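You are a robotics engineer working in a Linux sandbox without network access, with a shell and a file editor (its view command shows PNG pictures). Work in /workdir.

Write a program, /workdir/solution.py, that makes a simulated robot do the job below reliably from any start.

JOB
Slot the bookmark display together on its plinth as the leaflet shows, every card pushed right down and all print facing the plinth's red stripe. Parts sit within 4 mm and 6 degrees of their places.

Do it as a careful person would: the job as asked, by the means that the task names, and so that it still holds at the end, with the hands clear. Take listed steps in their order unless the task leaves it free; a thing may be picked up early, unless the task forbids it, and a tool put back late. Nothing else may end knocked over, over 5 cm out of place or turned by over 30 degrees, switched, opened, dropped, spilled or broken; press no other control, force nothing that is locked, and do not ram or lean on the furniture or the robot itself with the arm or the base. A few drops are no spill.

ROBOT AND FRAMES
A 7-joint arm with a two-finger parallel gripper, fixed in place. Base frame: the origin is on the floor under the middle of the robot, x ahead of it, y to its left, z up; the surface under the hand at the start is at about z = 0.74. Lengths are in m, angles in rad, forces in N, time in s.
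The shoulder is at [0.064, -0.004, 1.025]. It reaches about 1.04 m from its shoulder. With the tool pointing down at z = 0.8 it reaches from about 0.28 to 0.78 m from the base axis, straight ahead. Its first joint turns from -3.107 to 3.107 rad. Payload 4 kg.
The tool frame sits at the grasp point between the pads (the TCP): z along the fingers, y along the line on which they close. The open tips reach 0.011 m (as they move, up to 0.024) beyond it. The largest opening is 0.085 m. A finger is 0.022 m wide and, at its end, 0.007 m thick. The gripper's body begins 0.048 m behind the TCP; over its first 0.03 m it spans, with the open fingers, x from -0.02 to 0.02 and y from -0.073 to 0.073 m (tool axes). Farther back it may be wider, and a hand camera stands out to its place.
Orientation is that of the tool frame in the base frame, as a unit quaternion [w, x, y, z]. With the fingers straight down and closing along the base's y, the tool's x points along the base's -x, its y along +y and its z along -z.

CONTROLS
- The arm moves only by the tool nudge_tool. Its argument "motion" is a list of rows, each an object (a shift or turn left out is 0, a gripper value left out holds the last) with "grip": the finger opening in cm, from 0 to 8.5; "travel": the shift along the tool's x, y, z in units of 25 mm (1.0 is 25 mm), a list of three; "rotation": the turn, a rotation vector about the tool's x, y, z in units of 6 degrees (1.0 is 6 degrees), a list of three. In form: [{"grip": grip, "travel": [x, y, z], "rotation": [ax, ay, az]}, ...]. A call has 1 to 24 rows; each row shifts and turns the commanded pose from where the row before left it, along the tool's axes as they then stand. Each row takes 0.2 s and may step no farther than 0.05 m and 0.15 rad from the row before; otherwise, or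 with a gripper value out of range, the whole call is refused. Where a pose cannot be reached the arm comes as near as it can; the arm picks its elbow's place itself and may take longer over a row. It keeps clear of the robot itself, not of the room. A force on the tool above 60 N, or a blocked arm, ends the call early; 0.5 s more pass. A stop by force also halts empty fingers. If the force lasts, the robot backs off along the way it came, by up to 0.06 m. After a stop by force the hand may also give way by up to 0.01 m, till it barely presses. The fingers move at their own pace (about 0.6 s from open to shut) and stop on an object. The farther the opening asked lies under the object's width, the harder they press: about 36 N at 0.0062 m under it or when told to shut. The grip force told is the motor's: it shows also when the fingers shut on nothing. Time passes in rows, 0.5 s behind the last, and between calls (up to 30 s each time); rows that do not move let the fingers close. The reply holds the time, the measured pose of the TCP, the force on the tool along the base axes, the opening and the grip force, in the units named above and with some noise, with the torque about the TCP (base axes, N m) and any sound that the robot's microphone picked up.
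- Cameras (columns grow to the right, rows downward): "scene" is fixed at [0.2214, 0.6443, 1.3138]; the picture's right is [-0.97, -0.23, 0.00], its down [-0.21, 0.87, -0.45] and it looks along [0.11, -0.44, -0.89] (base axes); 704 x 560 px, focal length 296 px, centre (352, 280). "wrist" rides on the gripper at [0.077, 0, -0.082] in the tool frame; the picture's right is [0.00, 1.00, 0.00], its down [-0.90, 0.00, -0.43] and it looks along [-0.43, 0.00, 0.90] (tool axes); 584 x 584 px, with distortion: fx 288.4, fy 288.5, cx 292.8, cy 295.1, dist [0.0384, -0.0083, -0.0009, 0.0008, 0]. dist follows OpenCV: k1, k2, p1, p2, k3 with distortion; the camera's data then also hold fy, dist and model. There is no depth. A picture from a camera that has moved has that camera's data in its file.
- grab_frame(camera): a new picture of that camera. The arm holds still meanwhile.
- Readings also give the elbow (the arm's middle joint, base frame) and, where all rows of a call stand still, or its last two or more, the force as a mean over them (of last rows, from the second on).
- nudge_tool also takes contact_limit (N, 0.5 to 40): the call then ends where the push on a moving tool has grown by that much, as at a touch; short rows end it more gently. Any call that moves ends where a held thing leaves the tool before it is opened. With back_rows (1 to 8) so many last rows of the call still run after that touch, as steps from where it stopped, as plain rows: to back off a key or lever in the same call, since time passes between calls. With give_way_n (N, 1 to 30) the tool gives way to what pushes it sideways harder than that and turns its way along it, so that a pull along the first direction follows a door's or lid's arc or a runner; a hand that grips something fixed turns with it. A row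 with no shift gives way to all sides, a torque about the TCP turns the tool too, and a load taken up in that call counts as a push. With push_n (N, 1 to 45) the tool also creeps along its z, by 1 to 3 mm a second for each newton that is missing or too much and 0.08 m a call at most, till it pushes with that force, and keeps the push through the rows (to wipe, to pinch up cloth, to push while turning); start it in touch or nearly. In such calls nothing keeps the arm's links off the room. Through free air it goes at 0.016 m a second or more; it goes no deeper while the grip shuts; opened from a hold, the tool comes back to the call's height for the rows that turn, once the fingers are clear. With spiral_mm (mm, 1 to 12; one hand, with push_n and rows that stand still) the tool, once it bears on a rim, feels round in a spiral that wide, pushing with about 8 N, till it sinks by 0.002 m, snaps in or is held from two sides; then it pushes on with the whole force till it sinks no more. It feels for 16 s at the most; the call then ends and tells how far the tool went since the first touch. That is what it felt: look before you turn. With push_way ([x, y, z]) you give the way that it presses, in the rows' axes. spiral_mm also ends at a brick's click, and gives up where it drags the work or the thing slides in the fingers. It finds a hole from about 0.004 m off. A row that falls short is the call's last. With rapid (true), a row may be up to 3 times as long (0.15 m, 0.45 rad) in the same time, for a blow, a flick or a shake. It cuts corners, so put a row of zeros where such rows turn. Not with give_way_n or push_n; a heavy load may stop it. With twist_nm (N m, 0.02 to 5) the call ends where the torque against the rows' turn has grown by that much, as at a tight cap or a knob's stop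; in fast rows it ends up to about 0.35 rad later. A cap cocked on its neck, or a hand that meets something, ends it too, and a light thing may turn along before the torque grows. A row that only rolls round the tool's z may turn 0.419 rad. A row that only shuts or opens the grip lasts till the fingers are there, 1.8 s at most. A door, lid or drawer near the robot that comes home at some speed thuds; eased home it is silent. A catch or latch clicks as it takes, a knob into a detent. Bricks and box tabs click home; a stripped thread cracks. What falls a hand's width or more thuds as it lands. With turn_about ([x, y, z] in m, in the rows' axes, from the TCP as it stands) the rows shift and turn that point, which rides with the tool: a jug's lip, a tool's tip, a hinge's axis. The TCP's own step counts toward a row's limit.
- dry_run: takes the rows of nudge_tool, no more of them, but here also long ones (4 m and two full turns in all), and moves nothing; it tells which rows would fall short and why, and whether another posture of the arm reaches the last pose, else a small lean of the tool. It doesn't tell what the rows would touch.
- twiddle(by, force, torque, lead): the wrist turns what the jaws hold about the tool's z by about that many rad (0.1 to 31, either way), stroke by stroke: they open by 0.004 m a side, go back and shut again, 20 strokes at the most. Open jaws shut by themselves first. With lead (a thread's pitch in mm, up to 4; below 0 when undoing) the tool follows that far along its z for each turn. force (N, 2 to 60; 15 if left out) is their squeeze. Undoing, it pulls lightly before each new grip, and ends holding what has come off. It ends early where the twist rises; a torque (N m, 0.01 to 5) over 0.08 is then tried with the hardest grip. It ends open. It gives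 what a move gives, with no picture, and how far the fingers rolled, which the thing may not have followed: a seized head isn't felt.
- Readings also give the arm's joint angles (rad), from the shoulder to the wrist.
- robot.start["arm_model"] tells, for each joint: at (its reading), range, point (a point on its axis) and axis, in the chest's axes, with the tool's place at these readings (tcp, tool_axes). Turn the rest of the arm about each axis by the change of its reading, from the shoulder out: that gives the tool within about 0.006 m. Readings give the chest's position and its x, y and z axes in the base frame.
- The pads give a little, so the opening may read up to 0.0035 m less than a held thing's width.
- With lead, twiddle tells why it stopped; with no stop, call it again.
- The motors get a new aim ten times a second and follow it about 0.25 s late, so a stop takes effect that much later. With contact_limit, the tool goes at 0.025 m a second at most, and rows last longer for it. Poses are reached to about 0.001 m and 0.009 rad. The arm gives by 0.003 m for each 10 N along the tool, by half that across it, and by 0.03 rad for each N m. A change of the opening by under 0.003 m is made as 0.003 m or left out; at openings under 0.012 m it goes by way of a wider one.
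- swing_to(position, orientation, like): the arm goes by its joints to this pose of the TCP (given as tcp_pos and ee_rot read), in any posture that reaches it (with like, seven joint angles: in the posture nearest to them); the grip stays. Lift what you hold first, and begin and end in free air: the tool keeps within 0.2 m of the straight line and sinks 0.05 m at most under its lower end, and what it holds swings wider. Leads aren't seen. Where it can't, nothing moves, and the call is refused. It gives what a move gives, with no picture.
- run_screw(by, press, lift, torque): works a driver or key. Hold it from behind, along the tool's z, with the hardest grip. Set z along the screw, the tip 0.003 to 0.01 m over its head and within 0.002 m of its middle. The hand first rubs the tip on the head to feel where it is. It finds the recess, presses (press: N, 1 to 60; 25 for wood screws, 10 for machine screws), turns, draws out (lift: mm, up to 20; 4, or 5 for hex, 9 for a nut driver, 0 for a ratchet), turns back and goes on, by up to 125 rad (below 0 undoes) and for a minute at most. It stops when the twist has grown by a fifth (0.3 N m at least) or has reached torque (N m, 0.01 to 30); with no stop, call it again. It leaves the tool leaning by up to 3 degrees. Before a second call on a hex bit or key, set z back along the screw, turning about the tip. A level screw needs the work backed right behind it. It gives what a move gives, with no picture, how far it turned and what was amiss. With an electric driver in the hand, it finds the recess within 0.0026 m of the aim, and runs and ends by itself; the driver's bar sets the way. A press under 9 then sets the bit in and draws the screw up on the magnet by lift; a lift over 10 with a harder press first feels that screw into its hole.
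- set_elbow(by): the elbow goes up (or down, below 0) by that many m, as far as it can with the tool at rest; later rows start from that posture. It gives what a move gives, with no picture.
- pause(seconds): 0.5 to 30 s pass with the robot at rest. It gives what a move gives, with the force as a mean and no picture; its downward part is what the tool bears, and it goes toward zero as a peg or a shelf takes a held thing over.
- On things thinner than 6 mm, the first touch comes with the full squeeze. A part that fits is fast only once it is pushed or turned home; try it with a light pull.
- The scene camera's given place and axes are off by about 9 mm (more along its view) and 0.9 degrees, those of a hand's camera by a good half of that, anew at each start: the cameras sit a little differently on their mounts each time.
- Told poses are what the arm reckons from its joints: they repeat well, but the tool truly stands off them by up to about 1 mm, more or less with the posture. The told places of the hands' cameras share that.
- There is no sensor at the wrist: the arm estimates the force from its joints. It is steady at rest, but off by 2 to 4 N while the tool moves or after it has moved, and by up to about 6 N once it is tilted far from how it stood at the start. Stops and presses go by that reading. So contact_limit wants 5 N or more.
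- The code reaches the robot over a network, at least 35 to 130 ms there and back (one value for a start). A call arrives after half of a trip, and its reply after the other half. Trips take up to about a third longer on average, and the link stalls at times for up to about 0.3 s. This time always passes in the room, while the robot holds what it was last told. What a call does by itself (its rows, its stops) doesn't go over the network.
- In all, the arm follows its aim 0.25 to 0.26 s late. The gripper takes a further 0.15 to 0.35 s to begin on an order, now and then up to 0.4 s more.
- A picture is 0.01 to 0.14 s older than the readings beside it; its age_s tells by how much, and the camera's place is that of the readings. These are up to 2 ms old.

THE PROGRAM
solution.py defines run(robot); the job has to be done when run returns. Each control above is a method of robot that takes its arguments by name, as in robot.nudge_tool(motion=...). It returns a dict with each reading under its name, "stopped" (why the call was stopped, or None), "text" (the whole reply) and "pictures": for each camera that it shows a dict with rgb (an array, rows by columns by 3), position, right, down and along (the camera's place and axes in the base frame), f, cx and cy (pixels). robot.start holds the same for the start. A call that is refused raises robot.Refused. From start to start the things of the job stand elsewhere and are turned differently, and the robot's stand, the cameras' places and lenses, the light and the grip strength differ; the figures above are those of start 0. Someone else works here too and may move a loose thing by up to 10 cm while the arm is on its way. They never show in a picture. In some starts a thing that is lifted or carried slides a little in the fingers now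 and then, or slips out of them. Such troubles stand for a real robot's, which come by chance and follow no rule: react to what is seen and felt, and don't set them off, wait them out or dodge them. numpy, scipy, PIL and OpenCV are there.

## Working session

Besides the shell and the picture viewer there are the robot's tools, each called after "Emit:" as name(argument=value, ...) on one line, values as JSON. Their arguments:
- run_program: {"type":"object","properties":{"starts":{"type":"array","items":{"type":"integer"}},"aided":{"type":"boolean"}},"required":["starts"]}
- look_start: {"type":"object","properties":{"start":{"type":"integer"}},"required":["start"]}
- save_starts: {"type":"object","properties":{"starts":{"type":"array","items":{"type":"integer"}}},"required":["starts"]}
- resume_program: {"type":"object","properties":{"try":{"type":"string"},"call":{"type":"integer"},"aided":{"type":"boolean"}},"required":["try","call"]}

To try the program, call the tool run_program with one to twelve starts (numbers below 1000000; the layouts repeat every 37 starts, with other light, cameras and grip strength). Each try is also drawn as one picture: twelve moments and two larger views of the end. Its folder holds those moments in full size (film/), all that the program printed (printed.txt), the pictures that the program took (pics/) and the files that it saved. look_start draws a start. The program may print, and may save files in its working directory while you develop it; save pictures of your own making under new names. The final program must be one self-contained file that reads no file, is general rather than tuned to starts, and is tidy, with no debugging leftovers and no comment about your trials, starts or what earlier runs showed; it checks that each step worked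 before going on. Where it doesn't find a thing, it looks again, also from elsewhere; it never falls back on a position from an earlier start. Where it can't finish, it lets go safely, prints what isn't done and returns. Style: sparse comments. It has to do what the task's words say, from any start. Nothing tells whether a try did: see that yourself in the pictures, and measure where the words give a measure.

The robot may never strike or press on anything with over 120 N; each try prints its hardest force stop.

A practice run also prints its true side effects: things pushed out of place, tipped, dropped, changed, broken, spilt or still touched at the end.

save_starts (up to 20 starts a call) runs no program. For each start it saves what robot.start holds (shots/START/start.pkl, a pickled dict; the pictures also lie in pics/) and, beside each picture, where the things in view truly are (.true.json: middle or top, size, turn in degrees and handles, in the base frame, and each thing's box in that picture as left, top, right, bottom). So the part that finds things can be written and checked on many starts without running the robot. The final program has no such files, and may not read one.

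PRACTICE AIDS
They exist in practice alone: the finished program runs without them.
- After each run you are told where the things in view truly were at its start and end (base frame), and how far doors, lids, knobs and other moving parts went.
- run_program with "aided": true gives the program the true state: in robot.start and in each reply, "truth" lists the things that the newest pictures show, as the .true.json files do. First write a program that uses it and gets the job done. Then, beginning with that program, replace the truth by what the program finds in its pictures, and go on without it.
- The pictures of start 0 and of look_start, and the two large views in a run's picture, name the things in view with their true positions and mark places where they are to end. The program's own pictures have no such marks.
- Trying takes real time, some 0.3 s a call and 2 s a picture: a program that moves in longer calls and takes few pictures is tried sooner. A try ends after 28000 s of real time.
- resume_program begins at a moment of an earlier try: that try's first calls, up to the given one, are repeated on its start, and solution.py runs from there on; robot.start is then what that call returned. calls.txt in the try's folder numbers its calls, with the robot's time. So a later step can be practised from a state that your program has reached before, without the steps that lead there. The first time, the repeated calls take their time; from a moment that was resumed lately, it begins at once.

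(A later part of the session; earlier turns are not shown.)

```bash
cd /workdir; cat src/a_geom.py src/b_view.py src/c_arm.py
```

```text
"""Slots the bookmark display together: two sides, three tiers, the divider and the header."""
from functools import cache
from itertools import product

import cv2
import numpy as np
from scipy.ndimage import gaussian_filter, gaussian_filter1d
from scipy.optimize import least_squares
from scipy.spatial.transform import Rotation

MM = 0.001
DEG = np.pi / 180
TABLE_Z = 0.74
PLINTH_TOP = TABLE_Z + 0.012
GROOVE_FLOOR = TABLE_Z + 0.006


def pose(at=(0, 0, 0), turn=(0, 0, 0)):
    """A pose as a 4 by 4 matrix, or a stack of them."""
    T = np.zeros(max(np.shape(at)[:-1], np.shape(turn)[:-1]) + (4, 4))
    T[..., :3, :3] = Rotation.from_rotvec(np.array(turn, float)).as_matrix()
    T[..., :3, 3], T[..., 3, 3] = at, 1
    return T


def flat_pose(x, y, z, yaw):
    return pose((x, y, z), (0, 0, yaw))


def inv(T):
    return np.linalg.inv(T)


def apply(T, points):
    """The points under a pose, or under each of a stack of poses."""
    return np.asarray(points) @ T[..., :3, :3].swapaxes(-1, -2) + (T[:3, 3] if T.ndim == 2 else T[:, None, :3, 3])


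def turn_of(T):
    return Rotation.from_matrix(T[:3, :3]).as_rotvec()


def yaw_of(T):
    return np.arctan2(T[1, 0], T[0, 0])


def shifted(T, by):
    return pose(by) @ T


def unit(v):
    return v / np.maximum(np.linalg.norm(v, axis=-1, keepdims=True), 1e-12)


def wrap(angle):
    return (angle + np.pi) % (2 * np.pi) - np.pi


class Slab:
    """An outline in the x-z plane (mm, anticlockwise), thick along y."""

    CELL = 0.25 * MM

    def __init__(self, outline, thickness=4.0):
        self.outline = np.array(outline, float) * MM
        self.corners = np.insert(self.outline, 1, 0, axis=1)
        self.hull = np.insert(cv2.convexHull(np.float32(self.outline))[:, 0], 1, 0, axis=1).astype(float)
        self.middle = (self.hull.min(0) + self.hull.max(0)) / 2
        self.half = thickness * MM / 2
        self.low = self.outline.min(0) - 2 * MM
        self.high = self.outline.max(0) + 2 * MM
        size = np.ceil((self.high - self.low) / self.CELL).astype(int) + 1
        filled = np.zeros(size[::-1], np.uint8)
        cv2.fillPoly(filled, [np.round((self.outline - self.low) / self.CELL).astype(np.int32)], 1)
        self.depth = self.CELL * (cv2.distanceTransform(filled, cv2.DIST_L2, 3)
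                                  - cv2.distanceTransform(1 - filled, cv2.DIST_L2, 3))

    def depth_at(self, xz):
        """How far inside the outline the points lie."""
        cell = np.round((np.clip(xz, self.low, self.high) - self.low) / self.CELL).astype(int)
        return self.depth[cell[..., 1], cell[..., 0]]

    def distance(self, points):
        """How far outside the slab the points lie; below zero inside it."""
        xz = points[..., ::2]
        beyond = np.linalg.norm(xz - np.clip(xz, self.low, self.high), axis=-1)
        flat, across = beyond - self.depth_at(xz), np.abs(points[..., 1]) - self.half
        return np.where((flat > 0) & (across > 0), np.hypot(flat, across), np.maximum(flat, across))

    def face(self, step):
        """A grid of points well inside the outline."""
        grid = np.stack(np.meshgrid(*(np.arange(a + 7 * MM, b, step) for a, b in zip(self.low, self.high))), -1)
        return np.insert(grid[self.depth_at(grid) > 3 * MM], 1, 0, axis=1)

    def rim(self, step, inset=0.0):
        """Points along the outline, with their directions."""
        points, ways = [], []
        for a, b in zip(self.outline, np.roll(self.outline, -1, 0)):
            length = np.linalg.norm(b - a) - 2 * inset
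            count = int(round(length / step))
            way = unit(b - a)
            for i in range(count):
                x, z = a + way * (inset + (i + 0.5) * length / count)
                points.append((x, 0, z))
                ways.append((way[0], 0, way[1]))
        return np.array(points), np.array(ways)

    def blocks(self, points, eye):
        """Whether the slab stands between each point and the eye (all in its own frame)."""
        rays = eye - points
        rays[np.abs(rays) < 1e-9] = 1e-9
        skin = 0.3 * MM
        a = (np.array([self.low[0], skin - self.half, self.low[1]]) - points) / rays
        b = (np.array([self.high[0], self.half - skin, self.high[1]]) - points) / rays
        enter = np.maximum(np.minimum(a, b).max(1), 0)
        leave = np.minimum(np.maximum(a, b).min(1), 1)
        crossing = np.flatnonzero(enter < leave)
        t = enter[crossing, None] + (leave - enter)[crossing, None] * np.linspace(0, 1, 32)
        along = points[crossing, None] + t[..., None] * rays[crossing, None]
        blocked = np.zeros(len(points), bool)
        blocked[crossing] = (self.depth_at(along[..., ::2]) > 2 * skin).any(1)
        return blocked


SLOT, FLARE, FLARE_DEPTH = 2.2, 5.2, 4.0
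SIDE_X = 62.0
ROW_Y = (-48.0, -9.0, 29.0, 49.0)
TABS = ((-52.0, -32.0), (16.0, 50.0))
TAB_DEPTH = 11.0


def slot_from_below(x, depth):
    return [(x - FLARE, 0), (x - SLOT, FLARE_DEPTH), (x - SLOT, depth),
            (x + SLOT, depth), (x + SLOT, FLARE_DEPTH), (x + FLARE, 0)]


def slot_from_above(x, lip, floor):
    return [(x + FLARE, lip), (x + SLOT, lip - FLARE_DEPTH), (x + SLOT, floor),
            (x - SLOT, floor), (x - SLOT, lip - FLARE_DEPTH), (x - FLARE, lip)]


def side_outline():
    def top(x):
        return 81.0 + x * 35.0 / 64
    outline = [(-64, 0)]
    for a, b in TABS:
        outline += [(a, 0), (a, 3 - TAB_DEPTH), (a + 3, -TAB_DEPTH), (b - 3, -TAB_DEPTH), (b, 3 - TAB_DEPTH), (b, 0)]
    outline += [(64, 0), (64, top(64))]
    for x, floor in zip(ROW_Y[::-1], (82, 50, 40, 27)):
        outline += [(x + FLARE, top(x + FLARE))] + slot_from_above(x, top(x - FLARE), floor)
    return outline + [(-64, top(-64))]


def cross_outline(slot_depth, top):
    return [(-78, 0)] + slot_from_below(-SIDE_X, slot_depth) + slot_from_below(SIDE_X, slot_depth) + [(78, 0)] + top


def tier_outline(height, slot_depth, floor):
    return cross_outline(slot_depth, [(78, height)] + slot_from_above(0, height, floor) + [(-78, height)])


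def divider_outline():
    slots = [point for x, depth in zip(ROW_Y, (38.5, 55, 71)) for point in slot_from_below(x, depth)]
    return [(-63, 0)] + slots + [(43, 0), (43, 135), (20, 135), (-63, 81)]


def box(x0, x1, z0, z1):
    return [(x0, z0), (x1, z0), (x1, z1), (x0, z1)]


GROOVE = [(-20, -6), (20, -6), (20, 0), (12.3, 0), (12.3, 20), (2.3, 20), (2.3, 0),
          (-2.3, 0), (-2.3, 20), (-12.3, 20), (-12.3, 0), (-20, 0)]
OUTLINES = dict(side=side_outline(), divider=divider_outline(), yellow=tier_outline(69, 26, 38.5),
                orange=tier_outline(93, 39, 55), red=tier_outline(115, 49, 71),
                header=cross_outline(26, [(78, 129), (51, 145), (-51, 145), (-78, 129)]))
SLABS = {kind: Slab(outline) for kind, outline in OUTLINES.items()}
SLABS.update(groove=Slab(GROOVE, 140), block=Slab(box(-85, 85, -72, 72), 12), leaflet=Slab(box(-210, 210, 0, 297), 6))


def clearance(solids, points):
    """How far the points are from the nearest solid; solids are (kind, pose) pairs."""
    return np.min([SLABS[kind].distance(apply(inv(T), points)) for kind, T in solids if kind in SLABS], 0)


class Edges:
    """Points on a body's edges; each has a direction and the normals of the two faces that meet there.

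    An edge of a white area also has the way toward its darker side."""

    def __init__(self, points, ways, first, second, darker=None):
        self.points, self.ways = np.array(points, float), np.array(ways, float)
        self.first, self.second = (np.broadcast_to(normal, self.points.shape) for normal in (first, second))
        self.darker = None if darker is None else np.array(darker, float)


def slab_edges(slab, above=-1.0):
    points, ways = slab.rim(2.5 * MM, 0.6 * MM)
    outward = np.cross(ways, (0, -1, 0))
    parts = [(points + (0, sign * slab.half, 0), ways, outward, np.tile((0, sign, 0), (len(points), 1)))
             for sign in (-1, 1)]
    corners = slab.corners
    after = np.cross(unit(np.roll(corners, -1, 0) - corners), (0, -1, 0))
    for y in np.linspace(-1, 1, max(3, int(slab.half / (2 * MM)))) * (slab.half - 1.4 * MM):
        parts.append((corners + (0, y, 0), np.tile((0, 1, 0), (len(corners), 1)), np.roll(after, 1, 0), after))
    columns = [np.concatenate(column) for column in zip(*parts)]
    return Edges(*(column[columns[0][:, 2] > above] for column in columns))


def plinth_edges():
    marks = [(-85, 85, -72, 72, 1, 5), (-80, 80, -69.6, -64, -1, 2)]
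    marks += [(x - SLOT, x + SLOT, a - 0.2, b + 0.2, -1, 1.5) for x in (-SIDE_X, SIDE_X) for a, b in TABS]
    points, ways, darker = [], [], []
    for x0, x1, y0, y1, sign, inset in marks:
        at, way = Slab(box(x0, x1, y0, y1)).rim(2.5 * MM, inset * MM)
        points.append(at[:, [0, 2, 1]])
        ways.append(way[:, [0, 2, 1]])
        darker.append(sign * np.cross(ways[-1], (0, 0, 1)))
    return Edges(np.concatenate(points), np.concatenate(ways), (0, 0, 1), (0, 0, 1), np.concatenate(darker))


EDGES = {kind: slab_edges(SLABS[kind]) for kind in (*OUTLINES, "leaflet")}
EDGES.update(plinth=plinth_edges(), groove=slab_edges(SLABS["groove"], above=0.019))


class View:
    """A picture and its camera. `mount` is how the true camera sits against the told one."""

    def __init__(self, picture, tool_in_camera=None, opening=0.0):
        self.rgb = np.asarray(picture["rgb"], np.float32)
        self.focal = np.array([picture["f"], picture.get("fy", picture["f"])])
        self.centre = np.array([picture["cx"], picture["cy"]])
        self.dist = picture.get("dist", (0, 0, 0, 0, 0))
        self.told = pose(picture["position"])
        left, _, right = np.linalg.svd(np.column_stack([picture[key] for key in ("right", "down", "along")]))
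        self.told[:3, :3] = left @ right
        self.tool = None if tool_in_camera is None else self.told @ tool_in_camera
        self.opening = opening
        self.mount = np.eye(4)

    @property
    def camera(self):
        return self.told @ self.mount

    def pixels(self, local):
        xy = local[..., :2] / np.maximum(local[..., 2:], 1e-3)
        x, y = np.clip(xy[..., 0], -1.8, 1.8), np.clip(xy[..., 1], -1.8, 1.8)
        k1, k2, p1, p2, k3 = self.dist
        r2 = x * x + y * y
        gain = 1 + r2 * (k1 + r2 * (k2 + r2 * k3))
        bent = np.stack([x * gain + 2 * p1 * x * y + p2 * (r2 + 2 * x * x),
                         y * gain + p1 * (r2 + 2 * y * y) + 2 * p2 * x * y], -1)
        return bent * self.focal + self.centre

    def project(self, points):
        return self.pixels(apply(inv(self.camera), points))

    def in_frame(self, uv, margin=4):
        size = np.array(self.rgb.shape[1::-1])
        return ((uv > margin) & (uv < size - 1 - margin)).all(-1)

    def behind_hand(self, points):
        """Whether the fingers or their links may hide the points."""
        if self.tool is None:
            return np.zeros(points.shape[:-1], bool)
        eye = apply(inv(self.tool), self.camera[:3, 3])
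        rays = apply(inv(self.tool), points) - eye
        hidden = np.zeros(points.shape[:-1], bool)
        gap = self.opening / 2
        for x in (0.013, 0.0, -0.013):
            t = (x - eye[0]) / np.minimum(rays[..., 0], -1e-6)
            y, z = np.abs(eye[1] + t * rays[..., 1]), eye[2] + t * rays[..., 2]
            width = gap + np.interp(z, (-0.045, -0.012, -0.008, 0.023), (0.07, 0.035, 0.018, 0.018))
            hidden |= (t < 1) & (z < 0.024) & (y < width)
        return hidden

    def sees(self, points, solids=()):
        """Which points are in plain view; solids are (kind, pose) pairs."""
        seen = self.in_frame(self.project(points)) & ~self.behind_hand(points)
        for kind, T in solids:
            if kind in SLABS:
                back = inv(T)
                seen[seen] = ~SLABS[kind].blocks(apply(back, points[seen]), apply(back, self.camera[:3, 3]))
        return seen


def sample(image, uv, how=cv2.INTER_LINEAR):
    grid = np.asarray(uv, np.float32).reshape(len(uv), -1, 2)
    return cv2.remap(image, grid, None, how).reshape(uv.shape[:-1] + image.shape[2:])


class Trace:
    """The edges of one body that a view shows, with the picture's contrast across each.

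    `place(values)` gives the body's pose in the camera's frame for the values under fit."""

    STEP = 0.25

    def __init__(self, view, edges, place, values, solids, reach):
        self.view, self.place, self.values = view, place, values
        T = place(values)
        to_eye = unit(inv(T)[:3, 3] - edges.points)
        facing = np.maximum((to_eye * edges.first).sum(1), (to_eye * edges.second).sum(1)) > 0.03
        keep = facing & view.sees(apply(view.camera @ T, edges.points), solids)
        self.points = edges.points[keep]
        self.uv = view.pixels(apply(T, self.points))
        along = unit(view.pixels(apply(T, self.points + 1e-4 * edges.ways[keep])) - self.uv)
        self.across = along[:, ::-1] * (1, -1)
        self.offsets = np.arange(-reach - 2, reach + 2.01, self.STEP)
        self.contrast = np.zeros((len(self.points), len(self.offsets)))
        if not keep.any():
            return
        if edges.darker is not None:
            darker = view.pixels(apply(T, self.points + 1e-4 * edges.darker[keep])) - self.uv
            self.across *= np.sign((self.across * darker).sum(1))[:, None]
        line = self.uv[:, None] + self.offsets[:, None] * self.across[:, None]
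        profile = sum(sample(view.rgb, line + k * along[:, None], cv2.INTER_CUBIC) for k in (-1, 0, 1)) / 3
        slope = gaussian_filter1d(profile, 0.7 / self.STEP, axis=1, order=1) / self.STEP
        level = gaussian_filter1d(profile.mean(2), 1.5 / self.STEP, axis=1) + 25
        if edges.darker is None:
            self.contrast = np.linalg.norm(slope, axis=2) / np.sqrt(3) / level
        else:
            self.contrast = np.maximum(-slope[..., 2], 0) / level / 2

    def shift(self, values):
        """How far across its edge each point moves when the values change."""
        return ((self.view.pixels(apply(self.place(values), self.points)) - self.uv) * self.across).sum(1)

    def slopes(self):
        return np.column_stack([self.shift(self.values + 1e-6 * step) * 1e6 for step in np.eye(len(self.values))])

    def peaks(self, reach):
        """The offset of the clearest edge near each point, and whether there is one."""
        c = self.contrast
        top = (c[:, 1:-1] >= c[:, :-2]) & (c[:, 1:-1] > c[:, 2:]) & (np.abs(self.offsets[1:-1]) <= reach)
        merit = np.where(top, np.minimum(c[:, 1:-1], 0.12) * (1 - 0.5 * np.abs(self.offsets[1:-1]) / reach), 0)
        row, i = np.arange(len(c)), merit.argmax(1) + 1
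        before, at, after = c[row, i - 1], c[row, i], c[row, i + 1]
        fine = 0.5 * (before - after) / np.minimum(before - 2 * at + after, -1e-9)
        return self.offsets[i] + self.STEP * np.clip(fine, -1, 1), top[row, i - 1] & (at > 0.025)


def scan(traces, spans):
    """The change of the values, within the spans, that lays the most edges on the pictures' contrast."""
< truncated lines 344-353 >
...0, table.shape[1] - 1)
        return table[np.arange(len(table)), at.astype(int)].sum(-1)

    best = random.uniform(-1, 1, (6000, len(spans)))
    best = best[np.argsort(-totals(best, 2))[:40]]
    for size in (3, 2, 1.5, 1, 0.7, 0.5):
        shape = np.linalg.cholesky(np.linalg.inv(slopes.T @ slopes / max(len(slopes), 1) / size ** 2 + 9 * np.eye(len(spans))))
        steps = random.normal(0, 0.5, (40, len(spans))) @ shape.T
        trials = np.clip(best[:, None] + np.vstack([0 * spans, steps]), -1, 1)
        total = totals(trials, max(0.5 * size, 0.5))
        best = trials[np.arange(len(best)), total.argmax(1)]
    return best[total.max(1).argmax()] * spans


def put(T, parts):
    """Parts, as (kind, pose) pairs, taken from the frame T to the frame that T stands in."""
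    return [(kind, T @ local) for kind, local in parts]


class Fit:
    """The pose of a body, made of parts, that lays its edges on those in the views.

    `spans` is how far to scan from the guess and `spread` how far from it the body is likely to be,
    each along and about the body's axes. `share` of the `count` edge points in view were found."""

    def __init__(self, views, parts, guess, spans, spread, others=()):
        def placer(view, local):
            start = inv(view.camera) @ guess
            return lambda values: start @ pose(values[:3], values[3:]) @ local

        def traces_at(values, reach):
            solids = put(guess @ pose(values[:3], values[3:]), parts) + list(others)
            return [Trace(view, EDGES[kind], placer(view, local), values, solids, reach)
                    for view in views for kind, local in parts if kind in EDGES]

        values = np.zeros(6)
        if np.any(spans):
            scale = max(view.focal[0] / np.linalg.norm(view.camera[:3, 3] - guess[:3, 3]) for view in views)
            values = scan(traces_at(values, scale * (1.5 * max(spans[:3]) + 0.1 * max(spans[3:]))), np.array(spans))
        for reach in (3, 2, 1.5):
            traces = traces_at(values, reach)
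            offsets, found = (np.concatenate(column) for column in zip(*(trace.peaks(reach) for trace in traces)))
            slopes = np.concatenate([trace.slopes() for trace in traces])
            change = np.zeros(6)
            for _ in range(6):
                weighted = slopes.T * found / (1 + ((offsets - slopes @ change) / (0.3 * reach)) ** 2)
                change = np.linalg.solve(weighted @ slopes + np.diag(np.power(spread, -2.0)),
                                         weighted @ offsets - values / np.square(spread))
            values = values + change
        self.values, self.pose = values, guess @ pose(values[:3], values[3:])
        self.count = len(found)
        self.share = np.sum(found & (np.abs(offsets - slopes @ change) < 0.9)) / max(self.count, 1)

    def good(self, share=0.7, count=40):
        return self.share >= share and self.count >= count


def fit_standing(views, parts, guess, span, others=()):
    """The fit of a body that stands on the table."""
    return Fit(views, parts, guess, (span, span, 0, 0, 0, span / 0.12), (0.05, 0.05, 0.5 * MM, 1e-4, 1e-4, 0.5), others)


def calibrate(views, seen_at):
    """The hand camera's seat on its mount and the plinth's pose, from where each view seems to show the plinth.

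    Also gives the misfit in pixels, which is large if the plinth was moved in between."""
    points = EDGES["plinth"].points[::6]
    shown = [points[view.sees(apply(T, points))] for view, T in zip(views, seen_at)]
    pixels = [view.project(apply(T, at)) for view, T, at in zip(views, seen_at, shown)]
    start = flat_pose(*seen_at[-1][:2, 3], PLINTH_TOP, yaw_of(seen_at[-1]))

    def poses(v):
        return pose(v[:3], v[3:6]), start @ flat_pose(v[6], v[7], 0, v[8])

    def misses(v):
        mount, plinth = poses(v)
        return np.concatenate([(view.pixels(apply(inv(view.told @ mount) @ plinth, at)) - uv).ravel()
                               for view, at, uv in zip(views, shown, pixels)])

    spread = np.repeat((4 * MM, 0.4 * DEG, 1.0), 3)
    best = least_squares(lambda v: np.r_[misses(v) / 2, v / spread], np.zeros(9), x_scale=0.01).x
    return *poses(best), np.sqrt(np.mean(misses(best) ** 2))


POLE_AZIMUTH = 1.35


def reading_pose(reading):
    w, x, y, z = reading["ee_rot"]
    return pose(reading["tcp_pos"], Rotation.from_quat([x, y, z, w]).as_rotvec())


def pointing_down(at, heading, pitch=0.0):
    """The tool with its x along the heading; a pitch swings the fingers toward that heading."""
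    return flat_pose(*at, heading) @ pose(turn=(np.pi, 0, 0)) @ pose(turn=(0, pitch, 0))


def fingertip(opening):
    """How far beyond the TCP the tips reach."""
    return np.sqrt(0.0571 ** 2 - (opening / 2 - 0.0054) ** 2) - 0.0325


@cache
def hand_spheres(opening):
    """The middles and radii of spheres that stand for the hand, its cameras and the wrist."""
    gap, tip = opening / MM / 2, fingertip(opening) / MM
    finger = [(x, gap + 3.25, tip - z, 3.25) for x in (-7.75, 0, 7.75) for z in (3.25, 10, 17, 25, 34)]
    finger += [(x, gap + 8, tip - z, 4.5) for x in (-3.5, 3.5) for z in (10.5, 19, 28, 36)]
    outer = [(gap + 8, tip - 41), (gap + 26, tip - 51), (56 + gap / 6, -64 - gap / 2)]
    finger += [(x, y, z, 8) for x in (-6, 6) for a, b in zip(outer, outer[1:]) for y, z in np.linspace(a, b, 4)[1:]]
    finger += [(x, y, z, 8) for x in (-13, 13) for y, z in np.linspace((gap + 7, tip - 45), (13, -55), 4)]
    finger += [(0, 45, -80, 20), (60, 25, -165, 32)]
    body = [(80, 0, -100, 32), (0, 0, -90, 42)] + [(0, 0, z, 55) for z in range(-135, -330, -45)]
    spheres = np.vstack([finger, np.multiply(finger, (1, -1, 1, 1)), body]) * MM
    return spheres[:, :3], spheres[:, 3]


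def zyz(matrix, branch):
    """Euler angles about z, y and z, with the angle numbered `branch` kept within a quarter turn."""
    angles = np.array([np.arctan2(matrix[1, 2], matrix[0, 2]), np.arccos(np.clip(matrix[2, 2], -1, 1)),
                       np.arctan2(matrix[2, 1], -matrix[2, 0])])
    return wrap(angles * (1, -1, 1) + (np.pi, 0, np.pi)) if abs(angles[branch]) > np.pi / 2 else angles


class Arm:
    """Moves the tool to poses in the base frame, keeping count of the pose that the robot aims at."""

    def __init__(self, robot):
        self.robot = robot
        self.reading = robot.start
        self.aim = self.tool
        self.mount = np.eye(4)
        self.tool_seats = []
        self.model = model = robot.start["arm_model"]
        self.chest = np.array(robot.start["chest position"])
        points = np.array(model["point"])
        self.shoulder = self.chest + (points[0][0], points[0][1], points[1][2])
        self.upper, self.fore, self.hand = (np.linalg.norm(a - b) for a, b in (
            (points[3], points[1]), (points[5], points[3]), (model["tcp"], points[5])))
        self.limits = np.array(model["range"])

    @property
    def tool(self):
        return reading_pose(self.reading)

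    @property
    def force(self):
        return np.array(self.reading["wrist_force"])

    def azimuth(self, point):
        return np.arctan2(point[1] - self.shoulder[1], point[0] - self.shoulder[0])

    def slack(self, T):
        """How much farther the arm could stretch at this pose."""
        return self.upper + self.fore - np.linalg.norm(apply(T, (0, 0, -self.hand)) - self.shoulder)

    def joints(self, T, swivel=0.0):
        """Joint angles for a pose, with the elbow swung aside from straight up by the swivel."""
        reach = apply(T, (0, 0, -self.hand)) - self.shoulder
        span = np.clip(np.linalg.norm(reach), 0.15, self.upper + self.fore - 1e-4)
        side = Rotation.from_rotvec(swivel * unit(reach)).apply(unit(np.cross((0, 0, 1), reach)))
        lift = np.arccos((self.upper ** 2 + span ** 2 - self.fore ** 2) / (2 * self.upper * span))
        bend = np.arccos((span ** 2 - self.upper ** 2 - self.fore ** 2) / (2 * self.upper * self.fore))
        upper = Rotation.from_rotvec(-lift * side).apply(unit(reach))
        frame = np.column_stack([np.cross(side, upper), side, upper])
        q1, q2, q3 = zyz(frame, 2)
        q5, q6, q7 = zyz((frame @ pose(turn=(0, bend, 0))[:3, :3]).T @ T[:3, :3], 0)
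        return np.array([q1, q2, -q3, bend, -q5, q6, wrap(np.pi - q7)])

    def tool_for(self, joints):
        T, tool = pose(self.chest), pose(self.model["tcp"])
        tool[:3, :3] = np.transpose(self.model["tool_axes"])
        for angle, at, point, axis in zip(joints, self.model["at"], self.model["point"], self.model["axis"]):
            T = T @ pose(point, (angle - at) * unit(np.array(axis))) @ inv(pose(point))
        return T @ tool

    def rows(self, start, end, step):
        turn = turn_of(inv(start) @ end)
        shift = end[:3, 3] - start[:3, 3]
        count = max(1, int(np.ceil(max(np.linalg.norm(shift) / step, np.linalg.norm(turn) / min(0.14, 8 * step)))))
        stops = [shifted(start, shift * i / count) @ pose(turn=turn * i / count) for i in range(count + 1)]
        return [({"travel": ((inv(a) @ b)[:3, 3] / 0.025).tolist(), "rotation": (turn / count / (6 * DEG)).tolist()}, b)
                for a, b in zip(stops, stops[1:])]

    def move(self, *targets, step=0.035, **options):
        """Straight lines through the targets. False if a touch, a lost grip or the arm's reach ended the move."""
        plan = [row for a, b in zip((self.aim,) + targets, targets) for row in self.rows(a, b, step)]
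        for first in range(0, len(plan), 24):
            rows, stops = zip(*plan[first:first + 24])
            self.reading = self.robot.nudge_tool(motion=list(rows), **options)
            path, self.aim = (self.aim,) + stops, stops[-1]
            if self.reading["stopped"] or "out of reach" in self.reading["text"]:
                self.aim = self.nearest_on(path) if "row's line" in self.reading["text"] else self.tool
                return False
        return True

    def nearest_on(self, path):
        at = self.tool[:3, 3]
        near = []
        for a, b in zip(path, path[1:]):
            way = b[:3, 3] - a[:3, 3]
            share = np.clip((at - a[:3, 3]) @ way / max(way @ way, 1e-12), -1, 1)
            near.append(shifted(a, share * way) @ pose(turn=max(share, 0) * turn_of(inv(a) @ b)))
        return min(near, key=lambda T: np.linalg.norm(T[:3, 3] - at))

    def posture(self, T):
        """The joint angles for a pose that best keep the joints off their stops and the elbow off the stand's pole."""
        def cost(option):
            swivel, q = option
            excess = np.maximum(np.r_[np.abs(q[3:]) - self.limits[3:, 1] + (0.15, 0.5, 0.2, 0.6), q[0] - POLE_AZIMUTH], 0)
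            return swivel ** 2 + 6 * excess @ excess + 0.04 * abs(q[6] - self.reading["joint angles"][6])

        return min(((swivel, self.joints(T, swivel)) for swivel in np.arange(-12, 13) * 0.1), key=cost)[1]

    def can_reach(self, T):
        return self.slack(T) > 0.012 and (np.abs(self.posture(T)) < self.limits[:, 1] - 0.15).all()

    def swing(self, T, like=None):
        """Goes by the joints, which also makes the robot's aim exact again. For free air only."""
        x, y, z, w = Rotation.from_matrix(T[:3, :3]).as_quat()
        like = np.clip(self.posture(T) if like is None else like, *self.limits.T)
        try:
            self.reading = self.robot.swing_to(position=T[:3, 3].tolist(), orientation=[w, x, y, z], like=like.tolist())
        except self.robot.Refused:
            return False
        self.aim = self.tool if self.reading["stopped"] else T
        return not self.reading["stopped"]

    def raised(self, T, height):
        return self.within_reach(shifted(T, (0, 0, max(height - T[2, 3], 0))))

    def go(self, T, height):
        """Up to a height, across by the joints (if need be, in stages) and down to the pose."""
        if self.aim[2, 3] < height - 0.005:
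            self.move(self.raised(self.aim, height))
        over = self.raised(T, height)
        if not self.swing(over):
            for joints in np.linspace(self.reading["joint angles"], self.posture(over), 6)[1:-1]:
                self.swing(self.raised(self.tool_for(joints), height), joints)
            if not self.swing(over):
                return self.travel(T, height)
        return T[2, 3] >= height or self.move(self.within_reach(T))

    def within_reach(self, T, pivot=(0, 0, 0)):
        """The pose, with the wrist leaning toward the robot about the pivot as far as it takes to get there."""
        azimuth = self.azimuth(T[:3, 3])
        axis = T[:3, :3].T @ (np.sin(azimuth), -np.cos(azimuth), 0)
        for angle in np.arange(0, 40, 0.5) * DEG:
            lean = T @ pose(pivot, axis * angle) @ inv(pose(pivot))
            if self.slack(lean) >= 7 * MM:
                break
        return lean

    def polar(self, T, roll=0.0):
        """Azimuth, radius, height, heading against the azimuth (the one nearest to the wrist's roll) and tilt."""
        azimuth = self.azimuth(T[:3, 3])
        heading = np.arctan2(T[1, 0] + T[0, 1], T[0, 0] - T[1, 1])
        tilt = turn_of(inv(pointing_down(T[:3, 3], heading)) @ T)
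        radius = np.linalg.norm((T[:3, 3] - self.shoulder)[:2])
        return np.r_[azimuth, radius, T[2, 3], roll + wrap(heading - azimuth - roll), tilt]

    def from_polar(self, azimuth, radius, z, heading, *tilt):
        x, y = self.shoulder[:2] + radius * np.array([np.cos(azimuth), np.sin(azimuth)])
        return self.within_reach(pointing_down((x, y, z), azimuth + heading) @ pose(turn=tilt))

    def travel(self, T, height=0.0):
        """Up to a height, round the base and down to the pose; the wrist never rolls through its stop."""
        here = self.polar(self.aim, self.reading["joint angles"][6])
        there = self.polar(T, self.posture(T)[6])
        up, over = (np.r_[stop[:2], max(stop[2], height), stop[3:]] for stop in (here, there))
        path = []
        for a, b in ((here, up), (up, over), (over, there)):
            count = int(np.ceil(np.max(np.abs(b - a) / (0.05, 0.03, 0.04, 0.09, 0.07, 0.07, 0.07)) - 0.01))
            path += [self.from_polar(*(a + (b - a) * (i + 1) / count)) for i in range(count)]
        return self.move(*path, step=0.048) if path else True

    def feel_down(self, force, spiral_mm):
        way = self.aim[:3, :3].T @ (0, 0, -1)
        self.reading = self.robot.nudge_tool(motion=[{}] * 3, push_n=force, push_way=way.tolist(), spiral_mm=spiral_mm)
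        self.aim = self.tool

    def grip(self, opening):
        self.reading = self.robot.nudge_tool(motion=[{"grip": opening * 100}])

    def look(self):
        picture = self.robot.grab_frame(camera="wrist")["pictures"]["wrist"]
        if len(self.tool_seats) < 12:
            seat = inv(View(picture).told) @ self.tool
            self.tool_seats.append(np.r_[seat[:3, 3], turn_of(seat)])
        seat = np.mean(self.tool_seats, 0)
        view = View(picture, pose(seat[:3], seat[3:]), self.reading["opening"])
        view.mount = self.mount
        return view
```

```bash
cd /workdir; cat src/e_job.py
```

```text
PLINTH = [("plinth", np.eye(4)), ("block", pose((0, 0, -0.006), (np.pi / 2, 0, 0)))]
LEAFLET = [("leaflet", pose((0, 0, 0.003), (-28 * DEG, 0, 0)))]
HIGH = 1.04
LOOSE_CAMERA = (0.05, 0.05, 0.01, 0.02, 0.02, 0.5)
IN_GROOVE = (0.05, 0.05, 0.5 * MM, 0.005, 1e-4, 0.5)


class Unfinished(Exception):
    pass


class Dropped(Exception):
    pass


class Base:
    """Something that stands on the table, and the cards that stand in it, each with its pose in the base's frame."""

    def __init__(self, fixed, z):
        self.fixed, self.z = fixed, z
        self.cards, self.pose = {}, None

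    @property
    def parts(self):
        return self.fixed + [(card.kind, local) for card, local in self.cards.items()]

    def stand_at(self, T):
        self.pose = level(T, self.z)
        for card, local in self.cards.items():
            card.pose = self.pose @ local


class Holder(Base):
    def __init__(self, *cards):
        self.grooves = [across * MM for _, across in cards]
        super().__init__([("groove", flat_pose(0, across, 0, np.pi / 2)) for across in self.grooves], GROOVE_FLOOR)
        for (card, _), across in zip(cards, self.grooves):
            card.move_to(self, pose((0, across, -card.corners[:, 2].min())))

    def free_grooves(self):
        return [across for across in self.grooves if all(abs(local[1, 3] - across) > 0.01 for local in self.cards.values())]


class Card:
    """`base` is what it stands in, if anything, and `grip` the point by which it is held for slotting in."""

    def __init__(self, name, plinth, x, y, z, yaw, entry, grip):
        self.name, self.kind = name, name.split()[0]
        self.seat = Seat(plinth, flat_pose(x * MM, y * MM, z * MM, yaw * DEG), entry * MM)
        self.grip = np.insert(grip, 1, 0) * MM
        self.corners = SLABS[self.kind].corners
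        self.parts = [(self.kind, np.eye(4))]
        self.printed = self.kind not in ("side", "divider")
        self.base = self.pose = None

    @property
    def middle(self):
        return apply(self.pose, SLABS[self.kind].middle)

    def move_to(self, base, local=None):
        if self.base:
            del self.base.cards[self]
        self.base = base
        if base:
            base.cards[self] = local
            self.pose = None if base.pose is None else base.pose @ local


class Pinch:
    """A card between the fingers, whose place there is only reckoned."""

    match = 0.0

    def __init__(self, card):
        self.card = card

    def update(self, view):
        pass


def level(T, z):
    return flat_pose(T[0, 3], T[1, 3], z, yaw_of(T))


def top_of(solids):
    return max(apply(T, SLABS[kind].corners)[:, 2].max() for kind, T in solids if kind in SLABS)


def best_of(fits):
    return max(fits, key=lambda fit: fit.share * min(fit.count / 100, 1))


class Job:
    def __init__(self, robot):
        self.robot, self.arm = robot, Arm(robot)
        self.plinth = plinth = Base(PLINTH, PLINTH_TOP)
        self.leaflet = Base(LEAFLET, TABLE_Z)
        self.cards = first, second, yellow, orange, red, divider, header = (
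            Card("side card 1", plinth, SIDE_X, 0, 0, 90, 11, (8, 71)),
            Card("side card 2", plinth, -SIDE_X, 0, 0, 90, 11, (8, 71)),
            Card("yellow tier", plinth, 0, ROW_Y[0], 0, 0, 60, (0, 56)),
            Card("orange tier", plinth, 0, ROW_Y[1], 0, 0, 80, (0, 78)),
            Card("red tier", plinth, 0, ROW_Y[2], 0, 0, 101, (0, 108)),
            Card("divider", plinth, 0, 0, 0, 90, 116, (9, 114)),
            Card("header", plinth, 0, ROW_Y[3], 56, 0, 56, (0, 115)))
        self.holders = (Holder((first, -55), (second, 55), (divider, 0)),
                        Holder((yellow, -72), (orange, -24), (red, 24), (header, 72)))

    def around(self, card=None, but=None):
        """The plinth, the holders and the cards in them, less a card or a base."""
        bases = [base for base in (self.plinth, *self.holders) if base.pose is not None and base is not but]
        return [part for base in bases for part in put(base.pose, base.fixed)] + [
            (other.kind, other.pose) for base in bases for other in base.cards if other is not card]

    def room(self, card):
        return self.around(card) + (put(self.leaflet.pose, LEAFLET) if self.leaflet.pose is not None else [])

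    def overview(self, azimuth):
        self.arm.go(self.arm.from_polar(min(azimuth, 100 * DEG), 0.28, 1.05, 0, 0, 35 * DEG, 0), HIGH)
        return self.arm.look()

    def crossview(self, side):
        """A view from over the plinth, to its left or right."""
        azimuth, radius = self.arm.polar(self.plinth.pose)[:2]
        self.arm.go(self.arm.from_polar(azimuth, radius - 0.05, 1.05, side * 85 * DEG, 0, 30 * DEG, 0), HIGH)
        return self.arm.look()

    def wide_views(self):
        azimuth = self.arm.azimuth(self.plinth.pose[:3, 3])
        return [self.crossview(-1), self.overview(azimuth - 25 * DEG), self.overview(azimuth + 25 * DEG), self.crossview(1)]

    def spot_plinth(self, view):
        eye, along = view.camera[:3, 3], view.camera[:3, 2]
        centre = eye + along * (TABLE_Z - eye[2]) / along[2]
        fit = best_of(Fit([view], self.plinth.parts, guess, (0.012, 0.012, 0, 0, 0, 0.08), LOOSE_CAMERA)
                      for guess in search([view], self.plinth.parts, PLINTH_TOP, centre, 0.5))
        return fit.pose if fit.good(0.8) else None

    def scene(self):
        return View(self.robot.grab_frame(camera="scene")["pictures"]["scene"])

    def survey(self):
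        """Finds the plinth, sets the hand camera right by it, and finds the holders."""
        arm = self.arm
        for turn in np.array([0, 0, -35, 35, -70, 70]) * DEG:
            seen = self.spot_plinth(self.scene())
            azimuth = arm.azimuth(seen[:3, 3]) if seen is not None else arm.azimuth(self.robot.start["tcp_pos"]) + turn
            views = [self.overview(azimuth)]
            seen = self.spot_plinth(views[0])
            if seen is None:
                continue
            azimuth = arm.azimuth(seen[:3, 3])
            for heading, back, height in ((100, 0.04, 0.18), (0, 0.03, 0.2), (-100, 0.04, 0.18)):
                over = pointing_down((*seen[:2, 3], PLINTH_TOP + height), azimuth + heading * DEG)
                arm.go(over @ pose((-back, 0, 0)), 0.97)
                views.append(arm.look())
            for span in (0.02, 0.006):
                fits = [Fit([view], PLINTH, seen, (span, span, span, 0, 0, 0), LOOSE_CAMERA) for view in views]
                mount, seen, misfit = calibrate(views, [fit.pose for fit in fits])
                for view in views:
                    view.mount = mount
            if misfit < 0.8 and all(fit.good() for fit in fits):
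                arm.mount = mount
                self.plinth.stand_at(seen)
                return self.take_stock(views[:1] + self.wide_views())
        raise Unfinished("the plinth was not found")

    def follow(self, base, views, in_front=(), share=0.5):
        """Measures anew where a base stands. False if it is not about there."""
        fit = fit_standing(views, base.parts, base.pose, 0.008, [*in_front, *self.around(but=base)])
        if fit.good(share):
            base.stand_at(fit.pose)
        return fit.good(share)

    def take_stock(self, views):
        """Finds everything that stands on the table, near its last place or else anywhere."""
        for base in (self.plinth, *self.holders, self.leaflet):
            if base.pose is not None and self.follow(base, views, share=0.6):
                continue
            if any(kind in HUES for kind, _ in base.parts):
                fit = best_of(fit_standing(views, base.parts, guess, 0.012, self.around(but=base))
                              for guess in search(views, base.parts, base.z, self.plinth.pose[:3, 3], 0.45))
                if fit.good(0.55):
                    base.stand_at(fit.pose)

    def grasp_for(self, card):
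        """The tool's pose on the card: the camera over its tall end, or else the way round that rolls the wrist less."""
        return min((pointing_down(card.grip, heading) for heading in ((0, np.pi) if card.printed else (0,))),
                   key=lambda G: max(abs(self.arm.polar(T @ G)[3]) for T in (card.pose, card.seat.pose)))

    def close_look(self, card):
        """A view of the card's face, from its printed or its more open side."""
        G = self.grasp_for(card)
        middle = card.corners.mean(0)
        top = apply(card.pose, card.corners)[:, 2].max()
        points, solids = apply(card.pose, EDGES[card.kind].points[::4]), self.around(card)

        def stand(side):
            T = card.pose @ pointing_down((middle[0], side * 0.09, 0), yaw_of(G)) @ pose((-0.025, 0, 0))
            return pointing_down((*T[:2, 3], max(top + 0.06, 0.94)), yaw_of(T))

        def hidden(T):
            eye = apply(T, (0.077, 0, -0.082))
            return np.any([SLABS[kind].blocks(apply(inv(S), points), apply(inv(S), eye))
                           for kind, S in solids if kind in SLABS], 0).mean() - 0.3 * self.arm.slack(T)

        self.arm.go(min(map(stand, (-1,) if card.printed else (-1, 1)), key=hidden), max(top_of(solids), top) + 0.085)
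        return self.arm.look()

    def locate(self, card):
        """Measures where the card stands in its groove. False if it is not there."""
        for again in (False, True):
            if again or card.pose is None:
                self.take_stock(self.wide_views())
            if card.pose is None:
                continue
            view = self.close_look(card)
            fit = Fit([view], card.parts, card.pose, (0.012, 0.012, 0, 0.03, 0, 0.1), IN_GROOVE, self.around(card))
            if fit.good(0.5):
                card.pose = level(fit.pose, card.pose[2, 3])
                return True
        if card.pose is None:
            raise Unfinished(f"the holder of the {card.name} was not found")
        return False

    def grab(self, card):
        """Shuts the fingers on the card where it stands."""
        arm = self.arm
        leans = sorted(np.ndindex(17, 31), key=lambda lean: np.hypot(4 * (lean[0] - 8), lean[1] - 15))
        for across, along in leans:
            grasp = card.pose @ self.grasp_for(card) @ pose(turn=((across - 8) * DEG, (along - 15) * DEG, 0))
            if arm.slack(shifted(grasp, (0, 0, 0.03))) > 5 * MM:
                break
        above = arm.within_reach(shifted(grasp, 0.065 * card.pose[:3, 2]))
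        arm.move(arm.raised(above, 0.94), above)
        if not fit_standing([arm.look()], card.parts, card.pose, 0, self.around(card)).good(0.25):
            return None
        if arm.move(grasp, contact_limit=8):
            arm.grip(0)
            if 0.002 < arm.reading["opening"] < 0.007:
                return Hold(arm.look(), card.kind, inv(arm.tool) @ card.pose)
            arm.grip(OPEN)
        arm.move(above)
        return None

    def still_held(self):
        if self.arm.reading["opening"] < 0.002:
            raise Dropped

    def watch(self, hold):
        self.still_held()
        view = self.arm.look()
        hold.update(view)
        if hold.match < 0.8:
            self.arm.grip(0)
            self.still_held()
        return view

    def release(self):
        self.arm.grip(OPEN)
        self.arm.move(self.arm.tool @ BACK_OFF)

    def lift(self, hold):
        """Lifts the card from its groove. If it has slid far, sets it back for a new grip."""
        start = self.arm.aim
        self.arm.move(shifted(start, (0, 0, 0.03)), step=0.015)
        self.watch(hold)
        if hold.slide[2] < 0.014:
            return True
        self.arm.move(start, contact_limit=6)
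        self.release()
        return False

    def over(self, seat, hold, height, aside=0.0):
        """The tool's pose that has the card at that height over the seat."""
        T = seat.above(height) @ pose((0, aside, 0)) @ inv(hold.card)
        return self.arm.within_reach(T, hold.card[:3, 3])

    def sight(self, card, hold, base):
        """Measures the card in the hand and the base under it. False if the base is not there."""
        view = self.watch(hold)
        return self.follow(base, [view], [(card.kind, view.tool @ hold.card)])

    def carry(self, card, hold):
        """Takes the card over its seat on the plinth. False if the plinth can't be found."""
        seat = card.seat
        clear = top_of(self.around(card)) + 0.025 - card.corners[:, 2].min()
        for _ in range(4):
            high = self.over(seat, hold, max(clear - seat.pose[2, 3], seat.entry + 0.03), 0.02)
            if not self.arm.travel(high, high[2, 3]):
                self.still_held()
                self.arm.swing(self.arm.raised(self.arm.aim, high[2, 3]))
                continue
            if self.sight(card, hold, self.plinth):
                return True
            seen = self.spot_plinth(self.scene())
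            if seen is not None:
                self.plinth.stand_at(seen)
        return False

    def press(self, hold, seat, aside):
        """Pushes the card down; where it catches, feels round for the slots."""
        arm = self.arm
        for feel in (False, True, False):
            if feel:
                line_up = self.over(seat, hold, seat.entry, aside)
                arm.move(shifted(line_up, (0, 0, arm.tool[2, 3] + 2 * MM - line_up[2, 3])), contact_limit=seat.force)
                arm.feel_down(seat.force, 2.5)
            else:
                arm.move(self.over(seat, hold, -0.009, aside), contact_limit=seat.force, step=0.006)
            self.watch(hold)
            if seat.gap(arm.tool @ hold.card) < seat.play:
                return True
        return False

    def insert(self, card, hold, seat):
        """Slots the card in and lets go of it. False if it won't go in."""
        for again, aside in enumerate(np.array([0, 0, 0.8, -0.8, 1.6, -1.6]) * MM):
            self.arm.move(self.over(seat, hold, seat.entry + 0.01), contact_limit=12)
            if not self.sight(card, hold, seat.base) and seat is card.seat:
                self.carry(card, hold)
                continue
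            if again:
                self.arm.aim = self.arm.tool
            self.arm.move(self.over(seat, hold, seat.entry + 0.005, aside))
            if self.press(hold, seat, aside):
                self.release()
                card.move_to(seat.base, seat.local)
                return True
        return False

    def seated(self, card):
        view = self.close_look(card)
        self.follow(self.plinth, [view])
        fit = Fit([view], card.parts, card.seat.pose, (0, 0, 0.012, 0, 0.06, 0),
                  (1 * MM, 0.5 * MM, 0.02, 0.01, 0.1, 0.01), self.around(card))
        return fit.good(0.5) and card.seat.gap(fit.pose) < 2.5 * MM

    def fetch(self, card):
        """Takes the card from its groove to its seat on the plinth, or else back to a groove."""
        if not self.locate(card):
            return card.move_to(None)
        hold = self.grab(card)
        if hold is None or not self.lift(hold):
            return
        card.move_to(None)
        if not (self.carry(card, hold) and self.insert(card, hold, card.seat)):
            self.stand(card, hold, self.planner(card).best_seat(hold.card)[0])

    def planner(self, card):
        return Planner(self.arm, card, self.room(card), [holder for holder in self.holders if holder.pose is not None])

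    def stand(self, card, hold, seat):
        """Stands the held card in a groove, or failing that sets it down where it is."""
        arm = self.arm
        if seat and arm.go(self.over(seat, hold, 0.06), top_of(self.around(card)) + 0.19) and self.insert(card, hold, seat):
            if seat.local[2, 2] < 0.99:
                card.move_to(None)
            return
        self.still_held()
        arm.move(shifted(arm.aim, (0, 0, TABLE_Z - arm.aim[2, 3])), contact_limit=6)
        card.pose = arm.tool @ hold.card
        self.release()

    def look_round(self, point):
        """Slanting views of a point from three sides."""
        arm, views = self.arm, []
        for heading in (100, 0, -100):
            T = pointing_down(point, arm.azimuth(point) + heading * DEG, -20 * DEG) @ pose((-0.015, 0, 0))
            arm.go(T @ pose((0, 0, (HIGH - T[2, 3]) / T[2, 2])), HIGH)
            views.append(arm.look())
        return views

    def seek(self, card):
        """Finds a loose card, and notes it if it stands in a groove or in its seat."""
        centre = card.middle
        views = self.look_round(centre)
        wide = self.wide_views()
        self.take_stock(views + wide)
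        room, guesses = self.room(card), [card.pose, card.seat.pose]
        for scatter, share in ((0.1, 0.72), (0.02, 0.65), (0.2, 0.65), (0.02, 0.55)):
            fit = max((Fit(views + wide, card.parts, T, (4 * MM,) * 3 + (0.03,) * 3, (0.01,) * 3 + (0.1,) * 3, room)
                       for T in hunt(views + wide, card.kind, room, centre, scatter, guesses)),
                      key=lambda fit: (fit.share - 0.45) * fit.count)
            card.pose = fit.pose
            if fit.good(share, 700) and np.linalg.norm((card.middle - centre)[:2]) < 0.08:
                break
            centre, guesses = card.middle, [card.pose]
            views = self.look_round(centre)
        else:
            raise Unfinished(f"the {card.name} fell and was not found")
        for base, local in [(self.plinth, card.seat.local)] + [
                (holder, flat_pose((inv(holder.pose) @ card.pose)[0, 3], across, -card.corners[:, 2].min(), facing))
                for holder in self.holders for across in holder.free_grooves() for facing in (0, np.pi)]:
            if np.abs(apply(base.pose @ local, card.corners) - apply(card.pose, card.corners)).max() < 4 * MM:
                card.move_to(base, local)

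    def rescue(self, card):
        """Picks up a loose card and stands it in a groove."""
        arm = self.arm
        grasp = self.planner(card).best_grasp()
        if grasp is None:
            raise Unfinished(f"the {card.name} lies where the fingers can't get round it")
        planned = card.pose
        arm.grip(grasp.opening)
        if not arm.go(planned @ grasp.approach @ BACK_OFF, top_of(self.around(card)) + 0.15):
            return
        fit = Fit([arm.look()], card.parts, planned, (0,) * 6, (0.5 * MM,) * 3 + (0.005,) * 3, self.room(card))
        if fit.good(0.5):
            card.pose = fit.pose
        T = card.pose @ grasp.approach
        arm.move(T @ pose((0, 0, -0.03)), contact_limit=8) and arm.move(T, contact_limit=8, step=0.003)
        if np.linalg.norm(arm.tool[:3, 3] - T[:3, 3]) > 4 * MM:
            arm.move(T @ BACK_OFF)
            return
        arm.grip(0)
        tipping, out = (card.pose @ inv(planned) @ stop for stop in grasp.lift)
        arm.move(*tipping)
        arm.grip(0)
        self.still_held()
        if arm.reading["opening"] > 0.007 or not arm.move(out, contact_limit=12):
            self.still_held()
            arm.move(*tipping[::-1], T)
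            arm.grip(grasp.opening)
            arm.move(T @ BACK_OFF)
            return
        self.stand(card, Pinch(grasp.held), grasp.seat)

    def place(self, card):
        for _ in range(12):
            try:
                if card.base is None:
                    self.seek(card)
                if card.base is None:
                    self.rescue(card)
                if card.base in self.holders:
                    self.fetch(card)
                if card.base is self.plinth:
                    if self.seated(card):
                        return
                    card.move_to(None)
            except Dropped:
                if card.base is None:
                    card.pose = shifted(card.pose, (self.arm.tool[:3, 3] - card.middle) * (1, 1, 0))
                card.move_to(None)
                self.release()
        raise Unfinished(f"the {card.name} could not be slotted in")


def run(robot):
    job = Job(robot)
    try:
        job.arm.grip(OPEN)
        job.survey()
        for card in job.cards:
            job.place(card)
    except Unfinished as why:
        print("Not done:", why)
```

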